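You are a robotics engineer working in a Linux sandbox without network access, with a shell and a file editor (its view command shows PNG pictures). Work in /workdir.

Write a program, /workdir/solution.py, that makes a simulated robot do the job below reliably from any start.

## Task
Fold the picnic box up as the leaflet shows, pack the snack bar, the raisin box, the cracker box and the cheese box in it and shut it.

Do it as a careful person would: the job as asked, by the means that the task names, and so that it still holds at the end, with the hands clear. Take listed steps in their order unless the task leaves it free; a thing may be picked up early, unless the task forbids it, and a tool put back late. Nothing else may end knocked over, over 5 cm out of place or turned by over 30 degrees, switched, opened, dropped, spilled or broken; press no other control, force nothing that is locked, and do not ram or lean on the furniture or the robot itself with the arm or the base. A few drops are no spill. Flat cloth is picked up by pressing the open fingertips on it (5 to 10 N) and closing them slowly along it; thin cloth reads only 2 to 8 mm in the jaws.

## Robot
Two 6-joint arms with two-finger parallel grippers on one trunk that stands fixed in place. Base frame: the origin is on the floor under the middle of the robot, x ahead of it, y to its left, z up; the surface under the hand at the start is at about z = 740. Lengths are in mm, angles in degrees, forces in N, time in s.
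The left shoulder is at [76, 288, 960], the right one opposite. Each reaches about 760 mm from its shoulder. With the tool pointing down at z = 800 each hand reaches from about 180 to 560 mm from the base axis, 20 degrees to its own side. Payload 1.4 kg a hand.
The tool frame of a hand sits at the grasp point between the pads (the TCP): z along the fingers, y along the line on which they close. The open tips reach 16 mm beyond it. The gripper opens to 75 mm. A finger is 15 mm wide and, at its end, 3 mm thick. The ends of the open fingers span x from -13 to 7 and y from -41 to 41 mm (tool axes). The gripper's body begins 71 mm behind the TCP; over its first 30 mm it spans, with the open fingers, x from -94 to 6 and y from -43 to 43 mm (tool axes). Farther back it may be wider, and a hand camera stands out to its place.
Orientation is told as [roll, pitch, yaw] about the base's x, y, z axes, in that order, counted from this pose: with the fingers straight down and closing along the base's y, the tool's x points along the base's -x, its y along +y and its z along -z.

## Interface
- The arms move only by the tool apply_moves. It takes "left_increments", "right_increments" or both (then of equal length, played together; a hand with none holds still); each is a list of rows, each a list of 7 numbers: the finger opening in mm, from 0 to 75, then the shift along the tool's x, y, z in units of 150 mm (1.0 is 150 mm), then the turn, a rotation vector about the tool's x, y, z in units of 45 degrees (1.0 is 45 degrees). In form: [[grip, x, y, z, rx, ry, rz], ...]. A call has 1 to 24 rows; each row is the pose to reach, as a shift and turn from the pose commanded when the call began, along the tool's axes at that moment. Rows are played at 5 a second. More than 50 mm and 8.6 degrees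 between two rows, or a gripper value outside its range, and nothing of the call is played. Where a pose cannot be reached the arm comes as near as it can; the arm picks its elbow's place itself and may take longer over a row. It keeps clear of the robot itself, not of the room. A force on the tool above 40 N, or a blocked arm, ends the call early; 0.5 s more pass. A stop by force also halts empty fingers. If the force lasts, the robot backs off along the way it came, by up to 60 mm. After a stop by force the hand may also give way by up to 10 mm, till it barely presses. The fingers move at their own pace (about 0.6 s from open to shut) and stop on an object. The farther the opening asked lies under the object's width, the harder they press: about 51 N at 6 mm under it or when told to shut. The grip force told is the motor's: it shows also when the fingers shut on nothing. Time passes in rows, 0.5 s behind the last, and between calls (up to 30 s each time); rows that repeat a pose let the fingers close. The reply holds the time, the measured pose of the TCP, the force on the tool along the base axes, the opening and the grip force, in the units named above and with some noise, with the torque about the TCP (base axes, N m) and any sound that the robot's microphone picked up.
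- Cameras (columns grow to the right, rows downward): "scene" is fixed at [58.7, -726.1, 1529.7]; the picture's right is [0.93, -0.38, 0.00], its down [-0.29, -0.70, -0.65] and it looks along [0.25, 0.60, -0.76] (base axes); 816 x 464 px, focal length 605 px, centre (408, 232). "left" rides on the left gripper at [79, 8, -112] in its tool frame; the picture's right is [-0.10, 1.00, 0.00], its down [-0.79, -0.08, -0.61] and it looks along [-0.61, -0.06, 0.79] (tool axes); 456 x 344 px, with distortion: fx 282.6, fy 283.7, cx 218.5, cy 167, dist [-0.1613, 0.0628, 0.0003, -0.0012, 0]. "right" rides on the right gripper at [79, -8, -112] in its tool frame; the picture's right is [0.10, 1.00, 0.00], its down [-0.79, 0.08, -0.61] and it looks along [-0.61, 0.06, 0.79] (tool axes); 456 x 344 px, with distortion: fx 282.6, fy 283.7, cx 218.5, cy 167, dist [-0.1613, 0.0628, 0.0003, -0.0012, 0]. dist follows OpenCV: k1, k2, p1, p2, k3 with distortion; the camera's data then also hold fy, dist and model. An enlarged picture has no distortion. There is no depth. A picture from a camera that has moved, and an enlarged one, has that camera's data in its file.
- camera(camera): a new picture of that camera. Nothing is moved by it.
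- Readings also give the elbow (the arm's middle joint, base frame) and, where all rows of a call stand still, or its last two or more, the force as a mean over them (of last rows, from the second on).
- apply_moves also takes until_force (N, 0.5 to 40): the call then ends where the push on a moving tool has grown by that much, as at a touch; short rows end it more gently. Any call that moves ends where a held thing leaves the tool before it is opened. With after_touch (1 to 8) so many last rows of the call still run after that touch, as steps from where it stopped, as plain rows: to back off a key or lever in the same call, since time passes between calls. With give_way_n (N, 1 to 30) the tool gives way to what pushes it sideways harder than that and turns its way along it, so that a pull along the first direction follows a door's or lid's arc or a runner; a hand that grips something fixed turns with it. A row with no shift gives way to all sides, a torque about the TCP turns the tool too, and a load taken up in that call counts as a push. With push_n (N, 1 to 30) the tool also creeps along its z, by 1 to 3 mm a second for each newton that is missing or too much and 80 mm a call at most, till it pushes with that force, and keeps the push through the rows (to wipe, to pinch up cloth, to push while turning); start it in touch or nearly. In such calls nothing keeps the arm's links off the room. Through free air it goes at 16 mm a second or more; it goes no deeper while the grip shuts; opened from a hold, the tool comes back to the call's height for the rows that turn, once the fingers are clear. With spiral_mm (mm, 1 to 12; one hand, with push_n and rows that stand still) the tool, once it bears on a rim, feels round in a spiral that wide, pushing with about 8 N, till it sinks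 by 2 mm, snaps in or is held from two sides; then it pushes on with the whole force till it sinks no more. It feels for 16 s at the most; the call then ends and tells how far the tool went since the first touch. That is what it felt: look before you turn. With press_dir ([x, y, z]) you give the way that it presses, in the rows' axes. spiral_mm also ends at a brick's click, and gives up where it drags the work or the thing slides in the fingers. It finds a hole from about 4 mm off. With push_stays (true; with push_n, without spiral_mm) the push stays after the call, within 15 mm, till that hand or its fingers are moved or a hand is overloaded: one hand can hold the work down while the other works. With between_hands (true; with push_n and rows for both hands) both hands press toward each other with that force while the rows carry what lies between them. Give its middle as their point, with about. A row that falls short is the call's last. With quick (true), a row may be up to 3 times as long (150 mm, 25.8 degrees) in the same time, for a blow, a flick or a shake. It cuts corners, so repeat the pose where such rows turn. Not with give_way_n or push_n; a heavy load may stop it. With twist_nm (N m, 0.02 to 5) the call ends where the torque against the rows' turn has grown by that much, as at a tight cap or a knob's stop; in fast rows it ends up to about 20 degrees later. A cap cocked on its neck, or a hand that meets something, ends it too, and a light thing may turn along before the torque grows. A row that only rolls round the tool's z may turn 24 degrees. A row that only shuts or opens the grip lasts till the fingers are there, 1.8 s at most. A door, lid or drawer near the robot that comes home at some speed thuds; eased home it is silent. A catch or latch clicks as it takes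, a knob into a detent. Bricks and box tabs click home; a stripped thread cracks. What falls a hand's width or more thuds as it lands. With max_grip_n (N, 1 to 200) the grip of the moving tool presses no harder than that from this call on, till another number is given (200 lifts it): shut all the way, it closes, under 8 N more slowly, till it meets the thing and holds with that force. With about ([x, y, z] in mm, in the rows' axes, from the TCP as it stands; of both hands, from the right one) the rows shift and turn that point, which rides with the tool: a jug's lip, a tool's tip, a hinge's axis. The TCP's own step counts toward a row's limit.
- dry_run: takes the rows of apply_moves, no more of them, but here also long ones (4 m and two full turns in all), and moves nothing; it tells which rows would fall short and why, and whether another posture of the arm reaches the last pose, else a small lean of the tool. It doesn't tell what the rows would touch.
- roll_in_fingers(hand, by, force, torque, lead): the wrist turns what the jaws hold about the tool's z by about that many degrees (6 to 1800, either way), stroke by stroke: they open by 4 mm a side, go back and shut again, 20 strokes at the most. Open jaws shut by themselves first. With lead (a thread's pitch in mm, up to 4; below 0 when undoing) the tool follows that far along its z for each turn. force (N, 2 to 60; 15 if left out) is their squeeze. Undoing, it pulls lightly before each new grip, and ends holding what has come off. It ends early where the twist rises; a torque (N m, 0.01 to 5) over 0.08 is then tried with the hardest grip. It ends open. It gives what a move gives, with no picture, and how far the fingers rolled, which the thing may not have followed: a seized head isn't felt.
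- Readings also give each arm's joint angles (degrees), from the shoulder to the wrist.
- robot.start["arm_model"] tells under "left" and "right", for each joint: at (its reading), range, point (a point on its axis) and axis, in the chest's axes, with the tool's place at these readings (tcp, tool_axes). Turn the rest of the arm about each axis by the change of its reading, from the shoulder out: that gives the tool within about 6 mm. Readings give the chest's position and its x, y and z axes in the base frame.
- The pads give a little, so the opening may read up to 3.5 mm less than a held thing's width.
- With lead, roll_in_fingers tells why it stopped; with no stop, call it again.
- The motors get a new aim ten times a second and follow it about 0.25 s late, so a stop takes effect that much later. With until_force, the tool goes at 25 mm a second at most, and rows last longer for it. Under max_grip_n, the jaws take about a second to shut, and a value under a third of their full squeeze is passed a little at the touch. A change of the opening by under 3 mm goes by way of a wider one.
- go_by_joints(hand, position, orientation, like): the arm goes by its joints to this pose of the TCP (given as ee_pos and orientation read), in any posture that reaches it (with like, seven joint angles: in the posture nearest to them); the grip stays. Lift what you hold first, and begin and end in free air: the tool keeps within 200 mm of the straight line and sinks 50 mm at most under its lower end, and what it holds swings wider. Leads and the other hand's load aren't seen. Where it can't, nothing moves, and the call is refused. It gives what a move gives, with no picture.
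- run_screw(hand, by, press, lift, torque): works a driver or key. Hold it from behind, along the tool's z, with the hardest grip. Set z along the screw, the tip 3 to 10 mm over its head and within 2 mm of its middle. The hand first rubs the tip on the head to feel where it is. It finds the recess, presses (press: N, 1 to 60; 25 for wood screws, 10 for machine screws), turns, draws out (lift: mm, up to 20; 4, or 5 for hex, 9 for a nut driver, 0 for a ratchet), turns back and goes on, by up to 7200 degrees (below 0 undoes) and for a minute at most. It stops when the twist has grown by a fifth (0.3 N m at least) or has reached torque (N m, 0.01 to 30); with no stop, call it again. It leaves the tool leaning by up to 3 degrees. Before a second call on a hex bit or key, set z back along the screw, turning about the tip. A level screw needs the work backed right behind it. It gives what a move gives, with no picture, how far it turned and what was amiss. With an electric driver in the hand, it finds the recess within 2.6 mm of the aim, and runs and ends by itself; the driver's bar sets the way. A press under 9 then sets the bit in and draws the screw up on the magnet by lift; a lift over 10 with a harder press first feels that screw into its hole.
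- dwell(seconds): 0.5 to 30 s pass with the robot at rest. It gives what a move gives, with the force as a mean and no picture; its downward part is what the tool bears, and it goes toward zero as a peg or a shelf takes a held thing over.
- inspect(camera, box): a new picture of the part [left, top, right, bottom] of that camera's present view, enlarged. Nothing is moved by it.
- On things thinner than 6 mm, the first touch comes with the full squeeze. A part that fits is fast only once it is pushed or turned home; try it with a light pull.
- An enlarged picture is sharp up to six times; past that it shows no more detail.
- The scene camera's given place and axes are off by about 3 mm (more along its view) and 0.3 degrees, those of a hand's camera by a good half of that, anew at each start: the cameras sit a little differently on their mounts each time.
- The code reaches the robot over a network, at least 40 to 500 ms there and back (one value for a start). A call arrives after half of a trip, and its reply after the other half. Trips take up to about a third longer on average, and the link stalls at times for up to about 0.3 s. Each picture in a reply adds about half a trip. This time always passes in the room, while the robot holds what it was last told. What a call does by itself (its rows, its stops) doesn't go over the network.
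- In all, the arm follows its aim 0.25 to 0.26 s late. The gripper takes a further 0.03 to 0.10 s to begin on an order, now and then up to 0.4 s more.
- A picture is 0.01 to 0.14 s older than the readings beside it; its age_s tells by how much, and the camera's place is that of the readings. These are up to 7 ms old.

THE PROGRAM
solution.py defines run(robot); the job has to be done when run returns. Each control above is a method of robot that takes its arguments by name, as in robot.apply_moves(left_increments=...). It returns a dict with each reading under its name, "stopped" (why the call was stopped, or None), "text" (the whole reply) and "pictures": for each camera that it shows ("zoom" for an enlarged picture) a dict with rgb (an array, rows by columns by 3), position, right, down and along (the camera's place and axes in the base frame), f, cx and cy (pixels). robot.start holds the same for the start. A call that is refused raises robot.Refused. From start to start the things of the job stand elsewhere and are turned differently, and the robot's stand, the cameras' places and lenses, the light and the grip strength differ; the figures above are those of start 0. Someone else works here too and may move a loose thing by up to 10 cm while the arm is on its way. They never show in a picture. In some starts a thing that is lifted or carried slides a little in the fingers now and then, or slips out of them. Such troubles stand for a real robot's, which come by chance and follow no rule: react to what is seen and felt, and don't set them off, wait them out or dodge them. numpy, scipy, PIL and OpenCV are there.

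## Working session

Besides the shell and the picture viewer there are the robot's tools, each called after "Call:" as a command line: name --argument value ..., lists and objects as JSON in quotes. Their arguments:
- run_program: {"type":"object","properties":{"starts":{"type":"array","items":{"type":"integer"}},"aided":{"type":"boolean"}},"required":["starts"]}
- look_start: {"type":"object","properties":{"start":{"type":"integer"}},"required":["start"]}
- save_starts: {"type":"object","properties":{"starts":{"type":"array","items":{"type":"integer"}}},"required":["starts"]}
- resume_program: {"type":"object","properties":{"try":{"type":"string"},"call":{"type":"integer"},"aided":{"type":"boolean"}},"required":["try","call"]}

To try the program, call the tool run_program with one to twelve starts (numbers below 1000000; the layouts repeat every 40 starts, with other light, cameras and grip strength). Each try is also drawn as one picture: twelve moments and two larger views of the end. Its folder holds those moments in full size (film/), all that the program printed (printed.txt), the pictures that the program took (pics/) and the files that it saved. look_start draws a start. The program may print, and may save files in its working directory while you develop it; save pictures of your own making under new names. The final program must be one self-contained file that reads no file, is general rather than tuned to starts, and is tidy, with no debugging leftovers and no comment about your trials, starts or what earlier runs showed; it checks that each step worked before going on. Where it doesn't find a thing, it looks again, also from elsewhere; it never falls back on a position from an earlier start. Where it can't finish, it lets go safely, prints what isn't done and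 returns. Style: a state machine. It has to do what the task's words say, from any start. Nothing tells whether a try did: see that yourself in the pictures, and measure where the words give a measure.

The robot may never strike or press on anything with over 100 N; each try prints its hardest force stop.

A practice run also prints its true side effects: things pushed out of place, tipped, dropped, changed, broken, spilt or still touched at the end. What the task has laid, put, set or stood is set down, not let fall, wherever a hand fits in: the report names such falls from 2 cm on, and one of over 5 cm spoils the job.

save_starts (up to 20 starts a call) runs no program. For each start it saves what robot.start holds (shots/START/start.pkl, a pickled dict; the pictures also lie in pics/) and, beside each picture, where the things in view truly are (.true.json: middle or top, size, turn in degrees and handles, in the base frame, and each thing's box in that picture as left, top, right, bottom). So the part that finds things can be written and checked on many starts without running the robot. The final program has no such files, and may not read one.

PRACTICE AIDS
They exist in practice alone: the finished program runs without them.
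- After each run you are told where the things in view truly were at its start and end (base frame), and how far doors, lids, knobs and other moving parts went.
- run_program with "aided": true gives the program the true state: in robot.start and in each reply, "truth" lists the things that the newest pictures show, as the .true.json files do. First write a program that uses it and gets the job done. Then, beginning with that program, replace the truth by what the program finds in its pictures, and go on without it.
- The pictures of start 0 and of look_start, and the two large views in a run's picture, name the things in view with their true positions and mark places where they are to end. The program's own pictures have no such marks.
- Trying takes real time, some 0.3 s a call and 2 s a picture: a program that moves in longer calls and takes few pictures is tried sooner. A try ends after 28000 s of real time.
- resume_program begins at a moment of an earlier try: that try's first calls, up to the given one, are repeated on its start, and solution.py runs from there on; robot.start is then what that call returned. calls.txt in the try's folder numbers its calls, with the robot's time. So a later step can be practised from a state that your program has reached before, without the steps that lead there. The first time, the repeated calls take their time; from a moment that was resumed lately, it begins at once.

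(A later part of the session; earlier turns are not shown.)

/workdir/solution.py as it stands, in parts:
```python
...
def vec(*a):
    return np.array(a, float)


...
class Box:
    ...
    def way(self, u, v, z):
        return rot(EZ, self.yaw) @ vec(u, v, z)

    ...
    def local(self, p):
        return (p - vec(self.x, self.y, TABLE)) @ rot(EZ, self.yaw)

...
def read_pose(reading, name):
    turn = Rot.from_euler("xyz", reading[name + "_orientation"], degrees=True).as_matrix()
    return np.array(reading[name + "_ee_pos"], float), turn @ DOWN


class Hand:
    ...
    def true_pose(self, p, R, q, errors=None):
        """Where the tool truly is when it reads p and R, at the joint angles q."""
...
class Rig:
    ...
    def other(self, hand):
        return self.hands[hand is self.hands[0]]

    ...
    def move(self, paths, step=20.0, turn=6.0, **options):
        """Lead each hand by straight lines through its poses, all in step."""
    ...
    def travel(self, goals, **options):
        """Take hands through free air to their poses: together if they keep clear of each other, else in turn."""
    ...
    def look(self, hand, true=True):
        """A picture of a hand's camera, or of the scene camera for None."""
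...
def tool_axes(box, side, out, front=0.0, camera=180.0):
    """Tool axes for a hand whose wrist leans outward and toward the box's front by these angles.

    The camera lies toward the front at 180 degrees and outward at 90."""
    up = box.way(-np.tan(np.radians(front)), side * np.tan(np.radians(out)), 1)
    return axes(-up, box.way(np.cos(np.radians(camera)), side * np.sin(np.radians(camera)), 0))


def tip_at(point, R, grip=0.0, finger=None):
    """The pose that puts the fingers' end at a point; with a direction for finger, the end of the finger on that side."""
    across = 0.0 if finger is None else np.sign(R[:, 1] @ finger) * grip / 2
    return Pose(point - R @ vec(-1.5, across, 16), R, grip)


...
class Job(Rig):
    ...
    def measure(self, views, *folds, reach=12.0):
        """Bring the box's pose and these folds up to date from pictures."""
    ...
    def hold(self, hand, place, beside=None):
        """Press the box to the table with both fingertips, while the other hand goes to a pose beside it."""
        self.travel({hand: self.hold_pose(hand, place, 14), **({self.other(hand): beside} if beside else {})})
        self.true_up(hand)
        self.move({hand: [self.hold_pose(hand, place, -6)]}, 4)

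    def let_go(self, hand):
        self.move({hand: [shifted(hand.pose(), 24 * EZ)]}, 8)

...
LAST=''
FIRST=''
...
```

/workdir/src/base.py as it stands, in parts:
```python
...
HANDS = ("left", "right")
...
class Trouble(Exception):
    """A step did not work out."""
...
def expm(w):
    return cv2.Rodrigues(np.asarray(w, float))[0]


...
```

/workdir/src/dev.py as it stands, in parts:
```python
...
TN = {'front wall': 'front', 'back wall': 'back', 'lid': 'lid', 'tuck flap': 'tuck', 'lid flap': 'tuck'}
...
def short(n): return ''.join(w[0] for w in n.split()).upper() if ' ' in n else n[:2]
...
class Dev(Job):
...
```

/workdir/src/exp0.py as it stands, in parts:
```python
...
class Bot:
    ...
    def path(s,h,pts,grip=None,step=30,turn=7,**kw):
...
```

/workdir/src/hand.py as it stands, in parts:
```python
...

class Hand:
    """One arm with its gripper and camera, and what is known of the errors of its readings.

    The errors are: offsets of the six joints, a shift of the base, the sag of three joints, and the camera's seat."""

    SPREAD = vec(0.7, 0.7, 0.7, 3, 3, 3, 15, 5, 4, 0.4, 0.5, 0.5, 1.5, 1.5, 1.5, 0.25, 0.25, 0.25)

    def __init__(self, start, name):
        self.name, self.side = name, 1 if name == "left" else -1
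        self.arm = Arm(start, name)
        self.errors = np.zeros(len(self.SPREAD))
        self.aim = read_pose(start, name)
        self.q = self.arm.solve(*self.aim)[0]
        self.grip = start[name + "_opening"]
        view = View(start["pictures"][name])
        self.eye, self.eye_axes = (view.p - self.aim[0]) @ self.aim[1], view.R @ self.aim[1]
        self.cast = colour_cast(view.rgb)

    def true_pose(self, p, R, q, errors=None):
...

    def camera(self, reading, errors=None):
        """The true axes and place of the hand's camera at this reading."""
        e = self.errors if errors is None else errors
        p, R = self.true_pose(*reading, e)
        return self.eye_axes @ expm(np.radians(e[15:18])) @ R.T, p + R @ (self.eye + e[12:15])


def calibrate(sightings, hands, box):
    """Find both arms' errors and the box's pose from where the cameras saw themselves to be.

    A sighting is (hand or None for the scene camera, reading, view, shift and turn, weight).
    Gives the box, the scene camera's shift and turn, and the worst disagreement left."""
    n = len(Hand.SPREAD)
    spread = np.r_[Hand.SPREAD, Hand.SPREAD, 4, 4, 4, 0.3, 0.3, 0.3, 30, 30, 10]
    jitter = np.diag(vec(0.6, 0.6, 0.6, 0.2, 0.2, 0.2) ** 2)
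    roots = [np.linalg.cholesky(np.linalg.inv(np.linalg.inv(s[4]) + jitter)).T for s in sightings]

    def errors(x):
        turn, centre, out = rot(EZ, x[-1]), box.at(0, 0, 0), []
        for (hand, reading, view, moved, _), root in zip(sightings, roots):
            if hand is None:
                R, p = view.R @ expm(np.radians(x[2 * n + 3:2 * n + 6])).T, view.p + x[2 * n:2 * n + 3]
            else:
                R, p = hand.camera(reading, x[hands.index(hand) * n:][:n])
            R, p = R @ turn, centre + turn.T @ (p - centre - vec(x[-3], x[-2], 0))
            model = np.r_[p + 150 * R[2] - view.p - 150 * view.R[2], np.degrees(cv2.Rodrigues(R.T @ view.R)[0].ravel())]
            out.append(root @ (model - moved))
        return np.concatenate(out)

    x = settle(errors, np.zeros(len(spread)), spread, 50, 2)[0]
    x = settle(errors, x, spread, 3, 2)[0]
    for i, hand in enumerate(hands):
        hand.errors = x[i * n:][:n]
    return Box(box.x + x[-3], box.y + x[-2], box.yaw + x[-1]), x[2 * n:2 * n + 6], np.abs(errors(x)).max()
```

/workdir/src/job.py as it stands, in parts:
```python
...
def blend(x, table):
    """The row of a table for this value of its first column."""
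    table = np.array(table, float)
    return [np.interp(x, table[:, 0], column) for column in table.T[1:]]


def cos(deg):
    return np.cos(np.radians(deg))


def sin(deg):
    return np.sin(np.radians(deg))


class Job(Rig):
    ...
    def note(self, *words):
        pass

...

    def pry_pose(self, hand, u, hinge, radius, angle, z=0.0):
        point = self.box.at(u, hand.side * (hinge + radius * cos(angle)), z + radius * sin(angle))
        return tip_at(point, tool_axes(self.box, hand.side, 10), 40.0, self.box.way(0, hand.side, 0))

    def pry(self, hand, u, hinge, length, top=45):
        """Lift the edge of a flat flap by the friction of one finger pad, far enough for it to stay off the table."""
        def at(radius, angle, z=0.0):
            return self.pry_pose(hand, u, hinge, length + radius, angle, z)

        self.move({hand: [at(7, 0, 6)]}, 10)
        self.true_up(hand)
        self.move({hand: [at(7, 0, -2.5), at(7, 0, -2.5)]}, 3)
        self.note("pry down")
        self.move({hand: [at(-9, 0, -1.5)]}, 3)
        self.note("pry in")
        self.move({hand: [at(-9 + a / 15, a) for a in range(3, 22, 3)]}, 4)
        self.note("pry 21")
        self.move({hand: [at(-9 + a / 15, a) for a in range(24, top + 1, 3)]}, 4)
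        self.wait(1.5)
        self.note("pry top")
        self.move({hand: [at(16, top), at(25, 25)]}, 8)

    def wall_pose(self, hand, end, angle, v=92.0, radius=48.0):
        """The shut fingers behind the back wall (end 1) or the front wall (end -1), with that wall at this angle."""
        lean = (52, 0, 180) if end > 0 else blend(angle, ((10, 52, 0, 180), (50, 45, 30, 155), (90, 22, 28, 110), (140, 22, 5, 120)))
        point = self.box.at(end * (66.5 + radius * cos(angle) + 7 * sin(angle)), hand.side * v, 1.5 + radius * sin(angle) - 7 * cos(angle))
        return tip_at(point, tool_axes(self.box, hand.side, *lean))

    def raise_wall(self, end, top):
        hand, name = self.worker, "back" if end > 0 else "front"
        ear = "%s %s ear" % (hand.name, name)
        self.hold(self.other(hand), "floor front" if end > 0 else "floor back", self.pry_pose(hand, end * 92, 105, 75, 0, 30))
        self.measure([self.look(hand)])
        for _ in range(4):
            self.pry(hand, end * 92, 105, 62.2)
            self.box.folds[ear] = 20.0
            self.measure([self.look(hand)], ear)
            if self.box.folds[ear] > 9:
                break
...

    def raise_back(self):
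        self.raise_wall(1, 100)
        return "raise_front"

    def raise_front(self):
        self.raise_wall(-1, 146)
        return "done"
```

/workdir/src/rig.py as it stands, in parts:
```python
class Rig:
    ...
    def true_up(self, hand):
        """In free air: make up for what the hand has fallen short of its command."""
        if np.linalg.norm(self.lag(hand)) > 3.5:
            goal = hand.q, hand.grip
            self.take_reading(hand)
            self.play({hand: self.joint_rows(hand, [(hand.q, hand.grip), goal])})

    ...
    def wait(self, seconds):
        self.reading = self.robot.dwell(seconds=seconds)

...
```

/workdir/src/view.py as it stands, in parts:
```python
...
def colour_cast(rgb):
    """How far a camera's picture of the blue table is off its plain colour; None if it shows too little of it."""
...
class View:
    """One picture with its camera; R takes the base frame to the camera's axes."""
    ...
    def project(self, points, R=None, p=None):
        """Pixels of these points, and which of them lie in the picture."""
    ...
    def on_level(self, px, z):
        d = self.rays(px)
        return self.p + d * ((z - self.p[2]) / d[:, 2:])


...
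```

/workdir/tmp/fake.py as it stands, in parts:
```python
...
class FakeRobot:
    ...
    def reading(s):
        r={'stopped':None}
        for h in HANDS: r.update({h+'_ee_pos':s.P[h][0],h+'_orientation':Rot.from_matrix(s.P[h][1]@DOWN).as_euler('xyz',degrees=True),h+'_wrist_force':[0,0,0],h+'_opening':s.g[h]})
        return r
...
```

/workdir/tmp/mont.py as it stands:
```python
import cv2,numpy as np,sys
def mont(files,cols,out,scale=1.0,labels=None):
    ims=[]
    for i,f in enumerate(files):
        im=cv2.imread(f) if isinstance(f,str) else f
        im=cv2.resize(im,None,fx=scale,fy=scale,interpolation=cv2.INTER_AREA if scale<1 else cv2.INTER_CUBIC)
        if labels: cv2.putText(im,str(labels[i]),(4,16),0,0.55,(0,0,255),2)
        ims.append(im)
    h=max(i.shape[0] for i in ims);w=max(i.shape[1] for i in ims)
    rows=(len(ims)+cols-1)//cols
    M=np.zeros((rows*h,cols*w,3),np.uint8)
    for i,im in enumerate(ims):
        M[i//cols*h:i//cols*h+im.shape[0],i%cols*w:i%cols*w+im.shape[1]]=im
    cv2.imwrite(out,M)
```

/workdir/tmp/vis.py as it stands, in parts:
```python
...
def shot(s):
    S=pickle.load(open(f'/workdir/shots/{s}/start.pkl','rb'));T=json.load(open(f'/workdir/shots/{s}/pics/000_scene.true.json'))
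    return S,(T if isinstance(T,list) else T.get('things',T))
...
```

Call:
run_program --starts '[36]' --aided true

```text
start 36: the program ran to its end; ended at 138 s after 92 calls; force stops 0; side effects: picnic is still touched; picture: runs/024_start36/film.png
truly, at the start (base frame, mm): picnic box middle [418.0, 38.0, 741.0], turned -93.0 degrees; snack bar middle [623.0, 368.0, 750.0], turned 67.0 degrees; picnic box inside top [422.0, 38.0, 743.0], turned -93.0 degrees; raisin box middle [390.0, 379.0, 768.0], turned -180.0 degrees; cracker box middle [508.0, -349.0, 768.0], turned -51.0 degrees; cheese box middle [389.0, -328.0, 765.0], turned 152.0 degrees; picnic box left outer wall middle [425.0, 178.0, 741.0], turned to 0.0 degrees (shut 90.0, open 0.0); picnic box left wall top middle [427.0, 212.0, 741.0], turned to 0.0 degrees (shut 90.0, open 0.0); picnic box left front ear middle [328.0, 177.0, 741.0], turned to -0.0 degrees (shut 90.0, open 0.0); picnic box left inner wall middle [429.0, 247.0, 741.0], turned to 0.0 degrees (shut 90.0, open 0.0); picnic box left back ear middle [522.0, 168.0, 741.0], turned to 0.0 degrees (shut 90.0, open 0.0); picnic box front wall middle [321.0, 43.0, 741.0], turned to 0.0 degrees (shut 90.0, open 0.0); picnic box right front ear middle [315.0, -92.0, 741.0], turned to -0.0 degrees (shut 90.0, open 0.0); picnic box back wall middle [516.0, 33.0, 741.0], turned to -0.0 degrees (shut 90.0, open 0.0); picnic box right outer wall middle [411.0, -102.0, 741.0], turned to 0.0 degrees (shut 90.0, open 0.0); picnic box right wall top middle [409.0, -137.0, 741.0], turned to 0.0 degrees (shut 90.0, open 0.0)
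truly, at the end (base frame, mm): picnic box middle [439.0, 30.0, 741.0], turned -104.0 degrees; snack bar middle [623.0, 368.0, 750.0], turned 67.0 degrees; picnic box inside top [443.0, 30.0, 743.0], turned -104.0 degrees; raisin box middle [390.0, 379.0, 768.0], turned -180.0 degrees; cracker box middle [508.0, -349.0, 768.0], turned -51.0 degrees; cheese box middle [389.0, -328.0, 765.0], turned 152.0 degrees; picnic box left front ear middle [378.0, 185.0, 742.0], turned to -0.0 degrees (shut 90.0, open 0.0); picnic box right outer wall middle [405.0, -105.0, 742.0], turned to 0.0 degrees (shut 90.0, open 0.0); picnic box right back ear middle [500.0, -124.0, 742.0], turned to 0.1 degrees (shut 90.0, open 0.0); picnic box right wall top middle [396.0, -139.0, 742.0], turned to -0.0 degrees (shut 90.0, open 0.0); picnic box left wall top middle [481.0, 200.0, 742.0], turned to -0.0 degrees (shut 90.0, open 0.0); picnic box left outer wall middle [473.0, 166.0, 742.0], turned to 0.1 degrees (shut 90.0, open 0.0); picnic box back wall middle [534.0, 7.0, 741.0], turned to 0.0 degrees (shut 90.0, open 0.0); picnic box left inner wall middle [490.0, 233.0, 742.0], turned to -0.0 degrees (shut 90.0, open 0.0); picnic box right front ear middle [312.0, -77.0, 742.0], turned to 0.1 degrees (shut 90.0, open 0.0); picnic box right inner wall middle [388.0, -172.0, 742.0], turned to -0.0 degrees (shut 90.0, open 0.0)
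truly, parts that move: picnic box left outer wall turns from 90 (shut) to 0 (open) degrees: 0 at the start, 0 to 0.1 on the way, 0.1 at the end; picnic box left wall top turns from 90 (shut) to 0 (open) degrees: 0 at the start, 0 to 0 on the way, -0 at the end; picnic box left front ear turns from 90 (shut) to 0 (open) degrees: -0 at the start, -0 to 0.1 on the way, -0 at the end; picnic box left inner wall turns from 90 (shut) to 0 (open) degrees: 0 at the start, 0 to 0 on the way, -0 at the end; picnic box left back ear turns from 90 (shut) to 0 (open) degrees: 0 at the start, 0 to 91.3 on the way, 56 at the end; picnic box front wall turns from 90 (shut) to 0 (open) degrees: 0 at the start, 0 to 0.1 on the way, 0.1 at the end; picnic box right front ear turns from 90 (shut) to 0 (open) degrees: -0 at the start, -0 to 0.1 on the way, 0.1 at the end; picnic box back wall turns from 90 (shut) to 0 (open) degrees: -0 at the start, -0 to -0 on the way, 0 at the end

== raise_back 27 t 27.1
30 measure 77 est 416.8 31.8 -3.0 {} sd [0.9, 0.7, 0.3] | 418 38 -3 
32 pry down tip [93, 155, 3] F [2, 0, 2] H 17 | 418 38 -3 
33 pry in tip [92, 144, 3] F [-4, 3, 1] H 16 | 418 38 -3 
34 pry 21 tip [92, 139, 22] F [3, 0, -1] H 16 | 418 38 -3 
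36 pry top tip [92, 127, 43] F [0, 0, 0] H 16 | 418 38 -3 
38 measure 73 est 416.6 32.4 -3.0 {'LBE': 1} sd [1.0, 0.7, 0.3, 0.7] | 418 38 -3 
41 pry down tip [91, 153, 3] F [-3, 0, 3] H 16 | 418 38 -3 
42 pry in tip [91, 143, 3] F [-3, 5, 1] H 16 | 418 38 -3 
43 pry 21 tip [91, 141, 20] F [3, 2, -1] H 16 | 418 38 -3 LBE16
45 pry top tip [91, 130, 41] F [4, 2, 0] H 17 | 418 38 -3 LBE38
47 measure 76 est 416.8 32.6 -3.0 {'LBE': 17} sd [0.9, 0.7, 0.3, 0.5] | 418 38 -3 LBE16
49 under tip [96, 111, 3] F [-3, 0, -1] H 16 | 418 38 -3 LBE50
50 lifted tip [105, 101, 16] F [-6, 1, 0] H 14 | 419 37 -4 LBE91
52 raised tip [58, 91, 47] F [-3, 0, -1] H 16 | 421 37 -4 LBE91
55 measure 82 est 425.7 25.2 -11.1 {'LBE': -49, 'ba': 1} sd [2.1, 1.0, 0.6, 0.3, 5.1] | 438 29 -14 LBE56
== raise_front 56 t 79.0
59 measure 77 est 435.4 22.5 -14.1 {} sd [1.0, 0.5, 0.3] | 438 29 -14 
62 pry down tip [-91, 154, 3] F [0, 0, 1] H 20 | 438 29 -14 
63 pry in tip [-92, 145, 2] F [1, 3, 3] H 21 | 438 29 -14 
64 pry 21 tip [-92, 139, 21] F [1, 0, -2] H 20 | 438 29 -14 
66 pry top tip [-93, 127, 42] F [1, 0, 0] H 19 | 438 29 -14 
68 measure 89 est 435.6 23.4 -14.1 {'LFE': 0} sd [1.0, 0.4, 0.3, 0.9] | 438 29 -14 
70 pry down tip [-92, 156, 2] F [0, 1, 2] H 20 | 438 29 -14 
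71 pry in tip [-92, 145, 3] F [4, 3, 1] H 20 | 438 30 -14 
72 pry 21 tip [-92, 138, 21] F [0, 0, -1] H 20 | 438 30 -14 
74 pry top tip [-92, 127, 42] F [0, 0, -1] H 20 | 438 30 -14 
76 measure 87 est 435.8 23.9 -14.1 {'LFE': 0} sd [1.0, 0.4, 0.3, 0.9] | 438 30 -14 
78 pry down tip [-92, 155, 2] F [2, 0, 4] H 19 | 438 30 -14 
79 pry in tip [-92, 145, 2] F [-3, 3, 2] H 20 | 438 30 -14 
80 pry 21 tip [-92, 138, 22] F [1, 0, -2] H 19 | 438 30 -14 
82 pry top tip [-92, 127, 42] F [0, 0, 0] H 19 | 439 30 -14 
84 measure 87 est 436.1 24.2 -14.1 {'LFE': 0} sd [1.0, 0.4, 0.3, 0.9] | 439 30 -14 
86 pry down tip [-92, 155, 2] F [0, 0, 3] H 19 | 439 30 -14 
87 pry in tip [-92, 145, 2] F [3, 3, 3] H 20 | 439 30 -14 
88 pry 21 tip [-92, 137, 21] F [1, 0, -3] H 18 | 439 30 -14 
90 pry top tip [-92, 127, 42] F [0, 0, -1] H 20 | 439 30 -14 
92 measure 85 est 436.6 25.0 -14.0 {'LFE': 0} sd [1.0, 0.4, 0.3, 0.9] | 439 30 -14 
TROUBLE the left front ear does not come off the table
```

View /workdir/runs/024_start36/film.png

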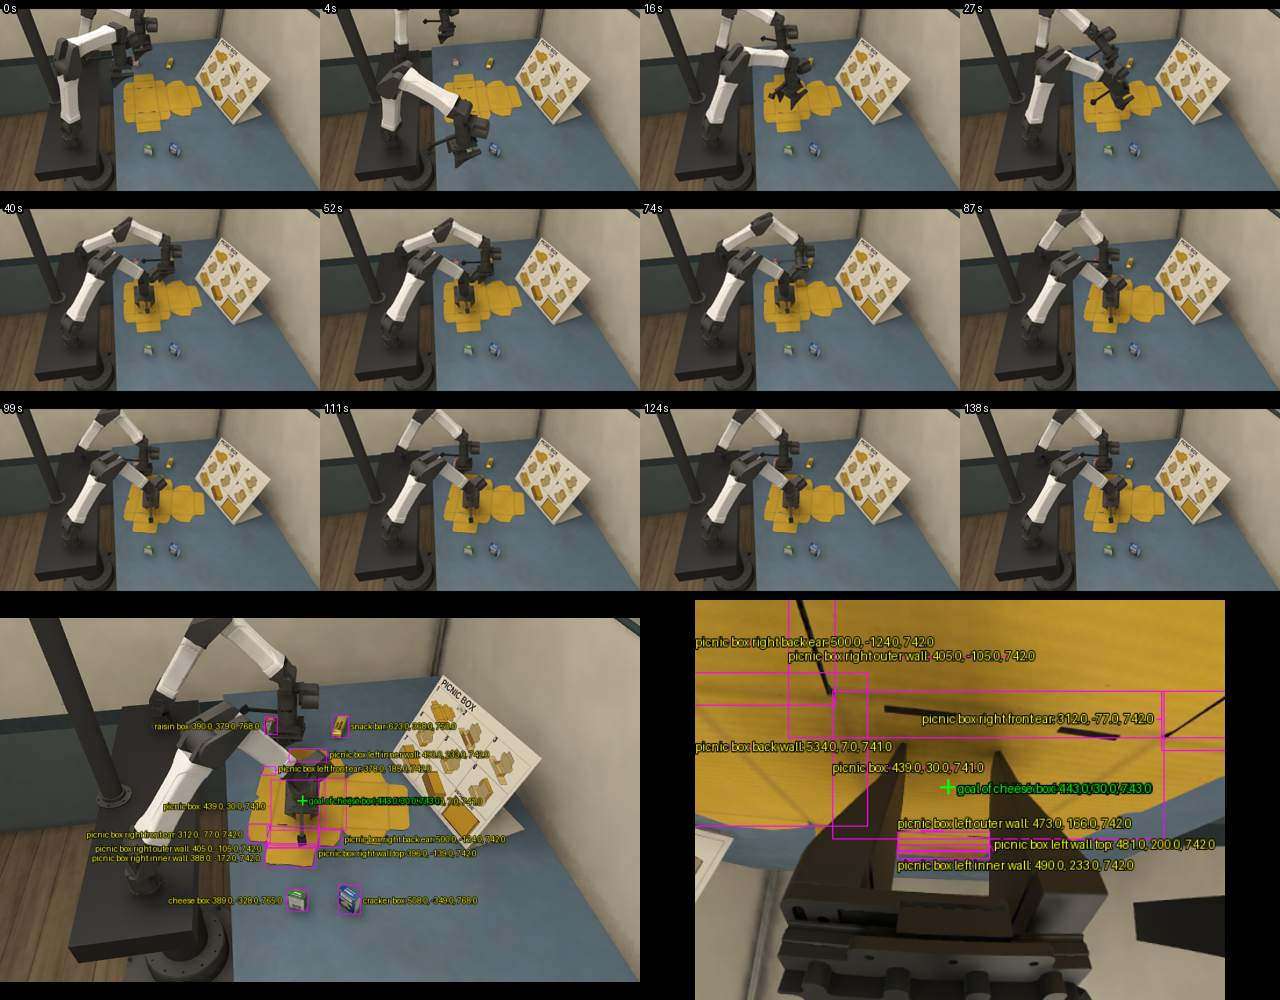

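```bash
cd /workdir && cat tmp/zm.py; head -8 runs/024_start36/printed.txt; ls runs/024_start36 runs/024_start36/film; python3 tmp/zm.py 1 0 6
```

```text
import sys,glob,os;sys.path.insert(0,'/workdir/tmp')
from mont import *
d=sorted(glob.glob('/workdir/runs/*'))[-1]
sc=float(sys.argv[1]) if len(sys.argv)>1 else 0.5
fs=sorted(glob.glob(d+'/z*.png'))
if len(sys.argv)>2: fs=fs[int(sys.argv[2]):int(sys.argv[3])]
mont(fs,int(1650/(816*sc)),'/workdir/tmp/m1.png',sc,[os.path.basename(f)[:-4] for f in fs])
== survey 0 t 0.0
== calibrate 2 t 3.0
27 calibrated 13 1.5 tip [56, 134, 113] F [2, -1, 0] H -1 | 418 38 -3 
== raise_back 27 t 27.1
30 measure 77 est 416.8 31.8 -3.0 {} sd [0.9, 0.7, 0.3] | 418 38 -3 
32 pry down tip [93, 155, 3] F [2, 0, 2] H 17 | 418 38 -3 
33 pry in tip [92, 144, 3] F [-4, 3, 1] H 16 | 418 38 -3 
34 pry 21 tip [92, 139, 22] F [3, 0, -1] H 16 | 418 38 -3 
runs/024_start36:
calls.txt
film
film.png
log.pkl
m030.pkl
m038.pkl
m047.pkl
m055.pkl
m059.pkl
m068.pkl
m076.pkl
m084.pkl
m092.pkl
pics
printed.txt
snap_calibrate_2.txt
snap_raise_back_27.txt
snap_raise_front_56.txt
snap_survey_0.txt
solution.py
z030a.png
z038a.png
z047a.png
z055a.png
z059a.png
z068a.png
z076a.png
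z084a.png
z092a.png

runs/024_start36/film:
00_0s.png
01_4s.png
02_16s.png
03_27s.png
04_40s.png
05_52s.png
06_74s.png
07_87s.png
08_99s.png
09_111s.png
10_124s.png
11_138s.png
```

View /workdir/tmp/m1.png

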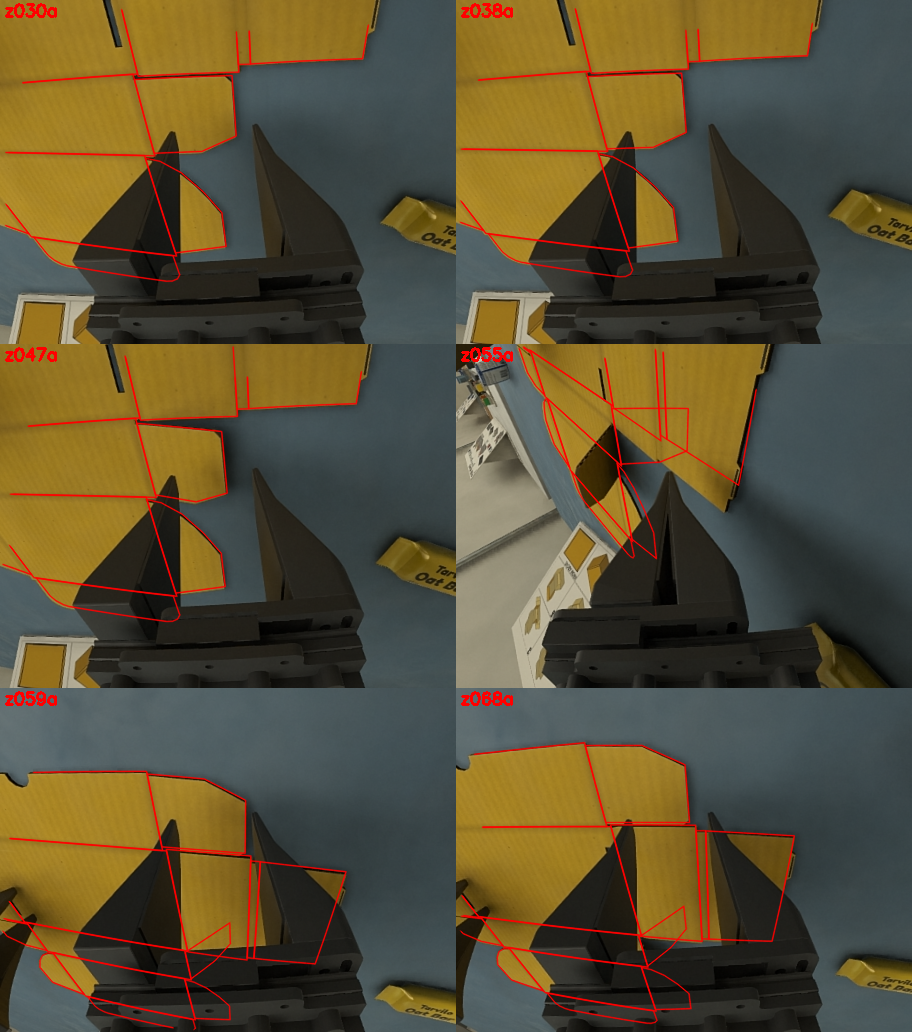

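```bash
cd /workdir && cat > src/exp.py <<'E'
def exp(self):
    hand = self.worker; T = lambda: {TN.get(t['name'][11:]): t.get('now') for t in self.robot.truth}
    for target, (u, v), d, lift, place in (('inner', (0, 239), (0, -1), 18, 'floor front'), ('wing', (192, 151), (0, -1), 18, 'floor front'), ('front', (-129, 75), (1, 0), 9, 'floor back')):
        D = self.box.way(*d, 0)
        def at(r, z, lean):
            R = tool_axes(self.box, 1, 0, lean, 90) if target == 'front' else tool_axes(self.box, 1, lean, 20 if target == 'wing' else 0)
            return tip_at(self.box.at(u, v, z) + r * D, R, 40., -D)
        if target != 'wing':
            if target == 'front': self.let_go(self.other(hand))
            self.hold(self.other(hand), place, at(-10, 30, 10))
        else: self.travel({hand: at(-10, 30, 10)})
        self.measure([self.look(hand)])
        for lean in (5, 15, 25):
            for pre in (10, 16, 22):
                self.move({hand: [at(-8, 6, lean), at(-7, 2, lean), at(-6, -2.5, lean), at(0, -2, lean), at(pre, -1, lean)]}, 5)
                tip = lambda: (lambda p, R: self.box.local(p + R @ vec(-1.5, 20 * np.sign(R[:, 1] @ -D), 16)) - vec(u, v, 0))(*hand.true_pose(*read_pose(self.reading, 'left'), hand.q)).round(1).tolist()
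                a = tip(); F = np.round(self.reading['left_wrist_force']).tolist()
                self.move({hand: [at(pre, lift, lean)]}, 3)
                print(target, lean, pre, a, F, tip(), {short(k): round(x, 1) for k, x in T().items() if k and x and abs(x) > .4})
                self.move({hand: [at(-12, lift, lean)]}, 12)
    return 'done'
Dev.exp = exp
E
cat > mk.py <<'E'
"""mk.py [LAST] [snapfile [FIRST]]: build a development solution.py"""
import sys,os
a=sys.argv[1:]+['']*3
src=''.join(open(f'/workdir/src/{n}.py').read() for n in('base','model','geo','view','hand','snack','rig','job') if os.path.exists(f'/workdir/src/{n}.py'))
src+=f"\nLAST={a[0]!r}\nFIRST={a[2]!r}\nSNAP={open(a[1]).read() if a[1] else ''!r}\n"+open('/workdir/src/dev.py').read()
if a[2].startswith('exp'): src+='\n'+open('/workdir/src/exp.py').read()
open('/workdir/solution.py','w').write(src)
E
python3 mk.py done runs/024_start36/snap_raise_back_27.txt exp; sed -n 25,29p runs/024_start36/calls.txt | cut -c1-150
```

```text
25 27.1 s dwell
26 27.2 s camera
27 27.4 s camera
28 31.7 s apply_moves
29 33.3 s apply_moves
```

Call:
resume_program --try "024_start36" --call 27 --aided true

```text
start 36: the program ran to its end; ended at 200 s after 90 calls; force stops 1, the hardest at 41 N; side effects: picnic is still touched; picture: runs/025_start36/film.png
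truly, at the start (base frame, mm): picnic box middle [418.0, 38.0, 741.0], turned -93.0 degrees; snack bar middle [623.0, 368.0, 750.0], turned 67.0 degrees; picnic box inside top [422.0, 38.0, 743.0], turned -93.0 degrees; raisin box middle [390.0, 379.0, 768.0], turned -180.0 degrees; cracker box middle [508.0, -349.0, 768.0], turned -51.0 degrees; cheese box middle [389.0, -328.0, 765.0], turned 152.0 degrees; picnic box left outer wall middle [425.0, 178.0, 741.0], turned to 0.0 degrees (shut 90.0, open 0.0); picnic box left wall top middle [427.0, 212.0, 741.0], turned to 0.0 degrees (shut 90.0, open 0.0); picnic box left front ear middle [328.0, 177.0, 741.0], turned to -0.0 degrees (shut 90.0, open 0.0); picnic box left inner wall middle [429.0, 247.0, 741.0], turned to 0.0 degrees (shut 90.0, open 0.0); picnic box left back ear middle [522.0, 168.0, 741.0], turned to 0.0 degrees (shut 90.0, open 0.0); picnic box front wall middle [321.0, 43.0, 741.0], turned to 0.0 degrees (shut 90.0, open 0.0); picnic box right front ear middle [315.0, -92.0, 741.0], turned to -0.0 degrees (shut 90.0, open 0.0); picnic box back wall middle [516.0, 33.0, 741.0], turned to -0.0 degrees (shut 90.0, open 0.0); picnic box right outer wall middle [411.0, -102.0, 741.0], turned to 0.0 degrees (shut 90.0, open 0.0); picnic box right wall top middle [409.0, -137.0, 741.0], turned to 0.0 degrees (shut 90.0, open 0.0)
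truly, at the end (base frame, mm): picnic box middle [423.0, 41.0, 741.0], turned -95.0 degrees; snack bar middle [623.0, 368.0, 750.0], turned 67.0 degrees; picnic box inside top [427.0, 41.0, 743.0], turned -95.0 degrees; raisin box middle [390.0, 379.0, 768.0], turned -180.0 degrees; cracker box middle [508.0, -349.0, 768.0], turned -51.0 degrees; cheese box middle [389.0, -328.0, 765.0], turned 152.0 degrees; picnic box right outer wall middle [412.0, -98.0, 742.0], turned to 0.0 degrees (shut 90.0, open 0.0); picnic box left front ear middle [338.0, 184.0, 742.0], turned to 0.2 degrees (shut 90.0, open 0.0); picnic box front wall middle [326.0, 49.0, 742.0], turned to 0.0 degrees (shut 90.0, open 0.0); picnic box right wall top middle [409.0, -133.0, 742.0], turned to -0.0 degrees (shut 90.0, open 0.0); picnic box right back ear middle [508.0, -101.0, 742.0], turned to 0.0 degrees (shut 90.0, open 0.0); picnic box right front ear middle [316.0, -85.0, 742.0], turned to 0.0 degrees (shut 90.0, open 0.0); picnic box back wall middle [521.0, 33.0, 742.0], turned to 0.0 degrees (shut 90.0, open 0.0); picnic box right inner wall middle [406.0, -167.0, 742.0], turned to -0.0 degrees (shut 90.0, open 0.0); picnic box left outer wall middle [435.0, 181.0, 742.0], turned to 0.1 degrees (shut 90.0, open 0.0); picnic box left wall top middle [438.0, 216.0, 742.0], turned to 0.6 degrees (shut 90.0, open 0.0)
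truly, parts that move: picnic box left outer wall turns from 90 (shut) to 0 (open) degrees: 0 at the start, 0 to 5.3 on the way, 0.1 at the end; picnic box left wall top turns from 90 (shut) to 0 (open) degrees: 0 at the start, -0.1 to 3.3 on the way, 0.6 at the end; picnic box left front ear turns from 90 (shut) to 0 (open) degrees: -0 at the start, -0 to 0.2 on the way, 0.2 at the end; picnic box left inner wall turns from 90 (shut) to 0 (open) degrees: 0 at the start, 0 to 2.9 on the way, 1 at the end; picnic box left back ear turns from 90 (shut) to 0 (open) degrees: 0 at the start, 0 to 0 on the way, -0 at the end; picnic box front wall turns from 90 (shut) to 0 (open) degrees: 0 at the start, 0 to 1.1 on the way, 0 at the end; picnic box right front ear turns from 90 (shut) to 0 (open) degrees: -0 at the start, -0 to -0 on the way, 0 at the end; picnic box back wall turns from 90 (shut) to 0 (open) degrees: -0 at the start, -0 to -0 on the way, 0 at the end
sure 56 est 414.3 31.1 -3.1 {} sd [1.3, 0.4, 0.3] | 418 38 -3 
inner 5 10 [-0.2, -2.2, -0.5] [2.0, 4.0, 1.0] [-0.4, -3.2, 17.3] {'LI': 2.4, 'LT': 2.7, 'LO': 5.1}
inner 5 16 [0.3, -3.2, 1.3] [4.0, 6.0, 2.0] [0.0, -3.8, 18.0] {'LI': 2.8, 'LT': 3.2, 'LO': 4.9}
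inner 5 22 [0.4, -3.6, 1.6] [2.0, 8.0, 4.0] [-0.7, -19.6, 16.9] {'LI': 0.5, 'LT': 0.6}
inner 15 10 [-0.3, -2.1, -0.4] [3.0, 3.0, 3.0] [-0.4, -2.5, 16.4] {'LI': 2.3, 'LT': 2.7, 'LO': 5.3}
inner 15 16 [0.3, -3.0, -0.4] [4.0, 5.0, 4.0] [-0.2, -3.6, 16.3] {'LI': 2.7, 'LT': 3.0, 'LO': 5.1}
inner 15 22 [0.2, -3.4, -0.0] [4.0, 6.0, 3.0] [-0.2, -4.0, 15.6] {'LI': 2.9, 'LT': 3.3, 'LO': 4.4}
inner 25 10 [0.7, -2.1, 0.0] [3.0, 4.0, 4.0] [0.1, -2.5, 15.4] {'LI': 2.3, 'LT': 2.6, 'LO': 4.8}
inner 25 16 [0.4, -2.9, -0.4] [3.0, 7.0, 6.0] [0.0, -3.5, 14.1] {'LI': 2.5, 'LT': 2.8, 'LO': 4.1}
inner 25 22 [0.2, -3.8, -0.4] [3.0, 10.0, 10.0] [0.2, -4.0, 12.4] {'LI': 2.7, 'LT': 3.0, 'LO': 3.1}
59 measure 4 est 395.1 33.7 -1.3 {} sd [3.5, 8.7, 2.5] | 418 38 -3 
wing 5 10 [0.7, -5.4, 1.7] [-5.0, 2.0, 4.0] [-0.6, -8.1, 16.0] {}
wing 5 16 [0.7, -10.1, 2.2] [3.0, 1.0, 2.0] [-0.7, -13.8, 17.1] {}
wing 5 22 [-0.1, -18.4, 1.7] [-10.0, 5.0, 4.0] [-0.5, -19.1, 17.0] {}
wing 15 10 [-0.3, -2.0, 2.7] [4.0, 3.0, 3.0] [-0.1, -7.1, 16.5] {}
wing 15 16 [0.7, -3.0, 2.0] [3.0, 2.0, 4.0] [-0.1, -13.2, 17.1] {}
wing 15 22 [0.2, -9.9, 1.6] [-2.0, 2.0, 6.0] [-0.6, -19.2, 16.0] {}
wing 25 10 [-0.7, 3.7, 2.0] [2.0, 7.0, 10.0] [0.1, -7.4, 16.6] {}
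wing 25 16 [1.1, -1.7, 2.0] [7.0, 5.0, 7.0] [0.1, -13.9, 16.6] {}
wing 25 22 [1.9, -7.0, 1.5] [-4.0, 6.0, 8.0] [0.0, -19.7, 15.2] {}
90 measure 48 est 415.9 29.8 -3.1 {} sd [0.5, 1.2, 0.3] | 418 38 -3 
front 5 10 [3.2, 2.8, -0.2] [-6.0, 4.0, 6.0] [7.1, 0.1, 8.4] {'fr': 1.1, 'LT': 0.7}
front 5 16 [4.9, 3.5, 0.6] [-5.0, 1.0, 3.0] [13.5, -0.3, 8.3] {'LT': 0.7}
front 5 22 [7.3, 3.6, 1.1] [-8.0, 2.0, 5.0] [19.3, 2.1, 8.0] {'LT': 0.6}
front 15 10 [-3.9, 1.3, -0.3] [-8.0, -1.0, 13.0] [9.1, 0.2, 8.4] {'LT': 0.6}
front 15 16 [-5.4, 1.1, -0.4] [-10.0, -2.0, 18.0] [13.4, 0.5, 7.7] {'LT': 0.6}
front 15 22 [-5.0, 1.5, -0.6] [-12.0, -4.0, 17.0] [18.6, 1.5, 7.7] {'LT': 0.6}
front 25 10 [-4.9, 3.2, -0.2] [-16.0, -4.0, 28.0] [6.5, 1.6, 6.5] {'LT': 0.6}
front 25 16 [-5.1, 3.5, -1.5] [-19.0, -5.0, 32.0] [12.9, 1.9, 6.1] {'LT': 0.6}
   ! 115 stopped in row 10 (left hand): the force on the tool passed its limit at 41 N (the reading
front 25 22 [-7.5, 2.2, -0.2] [-4.0, -1.0, 15.0] [22.1, 2.5, 6.8] {'LT': 0.6}
== done 117 t 200.4
```

```bash
cd /workdir && cat > tmp/t8.py <<'E'
exec(open('/workdir/tmp/vis.py').read()+open('/workdir/src/hand.py').read())
ims=[]
for s in (36,0,1,2,3,4,5,6):
    S,T=shot(s)
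    h=Hand(S,'left');v=View(S['pictures']['left']);p,R=h.aim
    P=np.array([(x,sg*(37.5+y),16) for sg in(-1,1) for x in(4,-7) for y in (0,3)]);px=v.project(P@R.T+p)[0]
    row=[]
    for q in (px[:4],px[4:]):
        c=q.mean(0).round().astype(int);k=5
        im=cv2.resize(np.clip(v.rgb[c[1]-20:c[1]+20,c[0]-20:c[0]+20,::-1]*1.5,0,255).astype(np.uint8),None,fx=k,fy=k,interpolation=cv2.INTER_CUBIC)
        for a in q: cv2.circle(im,tuple(map(int,((a-c+20+.5)*k).round())),2,(0,0,255),-1)
        row.append(im)
    ims.append(np.vstack(row))
cv2.imwrite('/workdir/tmp/m1.png',np.hstack(ims));print(px,h.eye)
E
python3 tmp/t8.py
```

```text
[[147.65805    135.22447028]
 [142.29999836 135.73367515]
 [152.37412321 152.00175012]
 [147.21373936 152.44717588]
 [288.41146964 123.40558691]
 [294.07095857 122.99316468]
 [287.45437898 141.11572291]
 [292.88424284 140.70933824]] [  78.6161514     7.75973223 -113.02401203]
```

View /workdir/tmp/m1.png

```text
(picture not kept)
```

```bash
cd /workdir
cat > tmp/t9.py <<'E'
exec(open('/workdir/tmp/vis.py').read()+open('/workdir/src/hand.py').read())
def find_tip(view, px):
    """The apex of a dark fingertip near this pixel, or None."""
    x, y = np.round(px).astype(int)
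    patch = cv2.resize(view.light[y - 16:y + 20, x - 18:x + 18], None, fx=4, fy=4, interpolation=cv2.INTER_LINEAR)
    finger, ground = np.percentile(patch[100:], 10), np.percentile(patch[:60], 25)
    if ground < 1.5 * finger + 5:
        return None
    labels = cv2.connectedComponents((patch < (finger + ground) / 2).astype(np.uint8))[1]
    mask = labels == np.bincount(labels[-1], minlength=2)[1:].argmax() + 1
    top = np.argmax(mask.sum(1) >= 12)
    if top < 4 or mask[top + 12].sum() > 48:
        return None
    return vec(x - 18, y - 16) + (vec(np.nonzero(mask[top:top + 10])[1].mean(), top) - 1.5) / 4
O={h:[] for h in HANDS}
for s in range(40):
    S,T=shot(s)
    for n in HANDS:
        h=Hand(S,n);v=View(S['pictures'][n]);v.R,v.p=h.eye_axes,h.eye
        px=v.project(np.array([(4,-39,16),(4,39,16.)]))[0];f=[find_tip(v,p) for p in px]
        if all(a is not None for a in f):
            P=v.on_level(np.array(f),16);O[n].append(np.r_[P[:,:2].mean(0),(P[1]-P[0])[:2]])
for n in HANDS: o=np.array(O[n]);print(n,len(o),np.median(o,0).round(2),o.mean(0).round(2),o.std(0).round(2))
for s in (0,36,5,13):
    S,out=pickle.load(open(f'/workdir/runs/021_start{s}/cal.pkl','rb'))
    for n in HANDS:
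        h=Hand(S,n);o=[]
        for hh,r,cmd in out[:-1]:
            if hh!=n: continue
            v=View(r['pictures'][n]);v.R,v.p=h.eye_axes,h.eye
            px=v.project(np.array([(4,-39,16),(4,39,16.)]))[0];f=[find_tip(v,p) for p in px]
            if all(a is not None for a in f): o.append(np.ravel(f-px))
        o=np.array(o);print(s,n,len(o),np.median(o,0).round(1),np.median(np.abs(o-np.median(o,0)),0).round(2),np.abs(o-np.median(o,0)).max().round(1))
E
python3 tmp/t9.py
```

```text
left 36 [ 4.620e+00 -5.000e-02  1.000e-01  7.984e+01] [ 4.53 -0.11  0.09 79.85] [1.47 1.06 0.27 1.17]
right 39 [4.830e+00 3.800e-01 5.000e-02 7.951e+01] [ 4.76  0.41  0.15 79.52] [1.15 1.05 0.64 1.51]
0 left 6 [0.4 1.  4.3 0.2] [0.19 0.12 0.24 0.  ] 0.4
0 right 7 [-2.8 -2.1 -1.1 -1.8] [0.09 0.   0.31 0.25] 0.4
36 left 7 [-5.2 -1.6 -1.8 -2.6] [0.02 0.   0.03 0.  ] 0.6
36 right 7 [ 1.6 -2.8  0.9 -3. ] [0.29 0.   0.25 0.  ] 6.5
5 left 6 [-2.2  1.   2.8  0.3] [0.12 0.12 0.05 0.  ] 0.3
5 right 7 [-1.5 -0.3 -0.8 -0.3] [0.11 0.   0.26 0.25] 0.5
13 left 6 [-2.2 -4.1  1.2 -5.3] [0.27 0.   0.13 0.  ] 0.5
13 right 7 [0.7 1.9 2.7 2.5] [0.14 0.   0.08 0.  ] 4.8
```

```bash
cd /workdir && python3 - <<'E'
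s=open('src/hand.py').read()
s=s.replace('''class Hand:
''','''def find_tip(view, px):
    """The apex of a dark fingertip near this pixel, or None."""
    x, y = np.round(px).astype(int)
    patch = cv2.resize(view.light[y - 16:y + 20, x - 18:x + 18], None, fx=4, fy=4)
    finger, ground = np.percentile(patch[100:], 10), np.percentile(patch[:60], 25)
    if ground < 1.5 * finger + 5:
        return None
    labels = cv2.connectedComponents((patch < (finger + ground) / 2).astype(np.uint8))[1]
    mask = labels == np.bincount(labels[-1], minlength=2)[1:].argmax() + 1
    top = np.argmax(mask.sum(1) >= 12)
    if not 4 <= top < 100 or mask[top + 12].sum() > 48:
        return None
    return vec(x - 18, y - 16) + (vec(np.nonzero(mask[top:top + 10])[1].mean(), top) - 1.5) / 4


class Hand:
''')
s=s.replace('''        self.cast = colour_cast(view.rgb)
''','''        self.cast = colour_cast(view.rgb)
''')
s=s.replace('''    def camera(self, reading, errors=None):''','''    def tip_pixels(self, view, errors):
        """Where the tips of the open fingers are to be seen."""
        tips = np.array([(4.7, -39.85, 16), (4.7, 39.85, 16)])
        return view.project(tips, self.eye_axes @ expm(np.radians(errors[15:18])), self.eye + errors[12:15])[0]

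    def tips_in(self, views):
        """Where the tips of the open fingers are seen, or None."""
        found = [[find_tip(view, px) for px in self.tip_pixels(view, 0 * self.errors)] for view in views]
        found = [pair for pair in found if all(px is not None for px in pair)]
        return np.median(found, 0) if len(found) > 1 else None

    def camera(self, reading, errors=None):''')
s=s.replace('''    roots = [np.linalg''','''    views = [[s[2] for s in sightings if s[0] is hand] for hand in hands]
    tips = [hand.tips_in(seen) for hand, seen in zip(hands, views)]
    roots = [np.linalg''')
s=s.replace('''        return np.concatenate(out)

    x = settle''','''        for i, hand in enumerate(hands):
            if tips[i] is not None:
                out.append((hand.tip_pixels(views[i][0], x[i * n:][:n]) - tips[i]).ravel() / 0.7)
        return np.concatenate(out)

    x = settle''')
open('src/hand.py','w').write(s)

s=open('src/job.py').read()
a=s.index("    def pry_pose");b=s.index("    def raise_back")
s=s[:a]+'''    def pry_pose(self, hand, u, hinge, radius, angle, z=0.0):
        point = self.box.at(u, hand.side * (hinge + radius * cos(angle)), z + radius * sin(angle))
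        return tip_at(point, tool_axes(self.box, hand.side, 15), 40.0, self.box.way(0, hand.side, 0))

    def pry(self, hand, u, hinge, length, top=45):
        """Lift the edge of a flat flap by the friction of one finger pad, far enough for it to stay off the table."""
        def at(radius, angle, z=0.0):
            return self.pry_pose(hand, u, hinge, length + radius, angle, z)

        self.move({hand: [at(8, 0, 6)]}, 10)
        self.true_up(hand)
        self.move({hand: [at(7, 0, 2), at(6, 0, -2.5), at(0, 0, -2), at(-13, 0, -1)]}, 5)
        self.note("pry in")
        self.move({hand: [at(-13 + a / 10, a) for a in range(3, top + 1, 3)]}, 4)
        self.wait(1.5)
        self.note("pry top")
        self.move({hand: [at(16, top), at(25, 25)]}, 8)

    def wall_pose(self, hand, end, angle, v=92.0, radius=48.0):
        """The shut fingers behind the back wall (end 1) or the front wall (end -1), with that wall at this angle."""
        lean = (52, 0, 180) if end > 0 else blend(angle, ((10, 52, 0, 180), (50, 45, 30, 155), (90, 22, 28, 110), (140, 22, 5, 120)))
        point = self.box.at(end * (66.5 + radius * cos(angle) + 7 * sin(angle)), hand.side * v, 1.5 + radius * sin(angle) - 7 * cos(angle))
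        return tip_at(point, tool_axes(self.box, hand.side, *lean))

    def pry_ear(self, end):
        hand, name = self.worker, "back" if end > 0 else "front"
        ear = "%s %s ear" % (hand.name, name)
        self.hold(self.other(hand), "floor front" if end > 0 else "floor back", self.pry_pose(hand, end * 92, 105, 75, 0, 30))
        self.measure([self.look(hand)])
        for _ in range(4):
            self.pry(hand, end * 92, 105, 62.2)
            self.box.folds[ear] = 20.0
            self.measure([self.look(hand)], ear)
            if self.box.folds[ear] > 9:
                return
        raise Trouble("the %s does not come off the table" % ear)

'''+'''    def raise_back(self):
        self.pry_ear(1)
        return "raise_front"

    def raise_front(self):
        self.pry_ear(-1)
        return "done"
'''
open('src/job.py','w').write(s)
E
python3 tmp/t7.py 2>&1 | cut -c1-200 | grep -v search; python3 mk.py raise_front
```

```text
  seen 40 of 40 1.2 cal 0.4 worst 2.5 [-4.2 -0.3  0.1] [-0.1  0.1 -0.3  0.3  0.9  1.4  0.1 -1.4 -0.3 -0.3  0.1  0.1  0.9 -1.
  1.1 -0.   0.1 -0.2]
  box scatter [0.75 1.28 0.17] [1.5 3.  0.6]
  seen 40 of 40 1.1 cal 0.4 worst 1.4 [-2.2 -5.7  0. ] [ -0.5  -0.1  -0.8  -2.4  -1.5   2.9 -11.2  -2.6  -0.2  -0.2  -0.2  -0.1
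  -0.3   1.5  -0.1   0.1   0.1   0. ]
  box scatter [1.2  0.75 0.17] [5.2 1.9 0.4]
  seen 40 of 40 1.1 cal 0.4 worst 2.9 [ 1.5 -0.5 -0. ] [  0.2   0.2  -0.3  -3.6   1.1  -0.5 -10.2  -1.6   0.4  -0.4  -0.3   0.1
  -0.5  -0.4   1.4   0.1  -0.2  -0.1]
  box scatter [0.78 0.88 0.18] [1.7 2.5 0.4]
  seen 40 of 40 1.1 cal 0.4 worst 2.8 [-0.9 -0.8 -0.1] [ -0.5  -0.1  -0.6  -3.2  -0.9   1.6 -11.8   1.3   2.1  -0.    0.    0.3
  -1.9  -0.5   0.2   0.2   0.1  -0.1]
  box scatter [0.65 0.91 0.14] [1.7 2.9 0.4]
```

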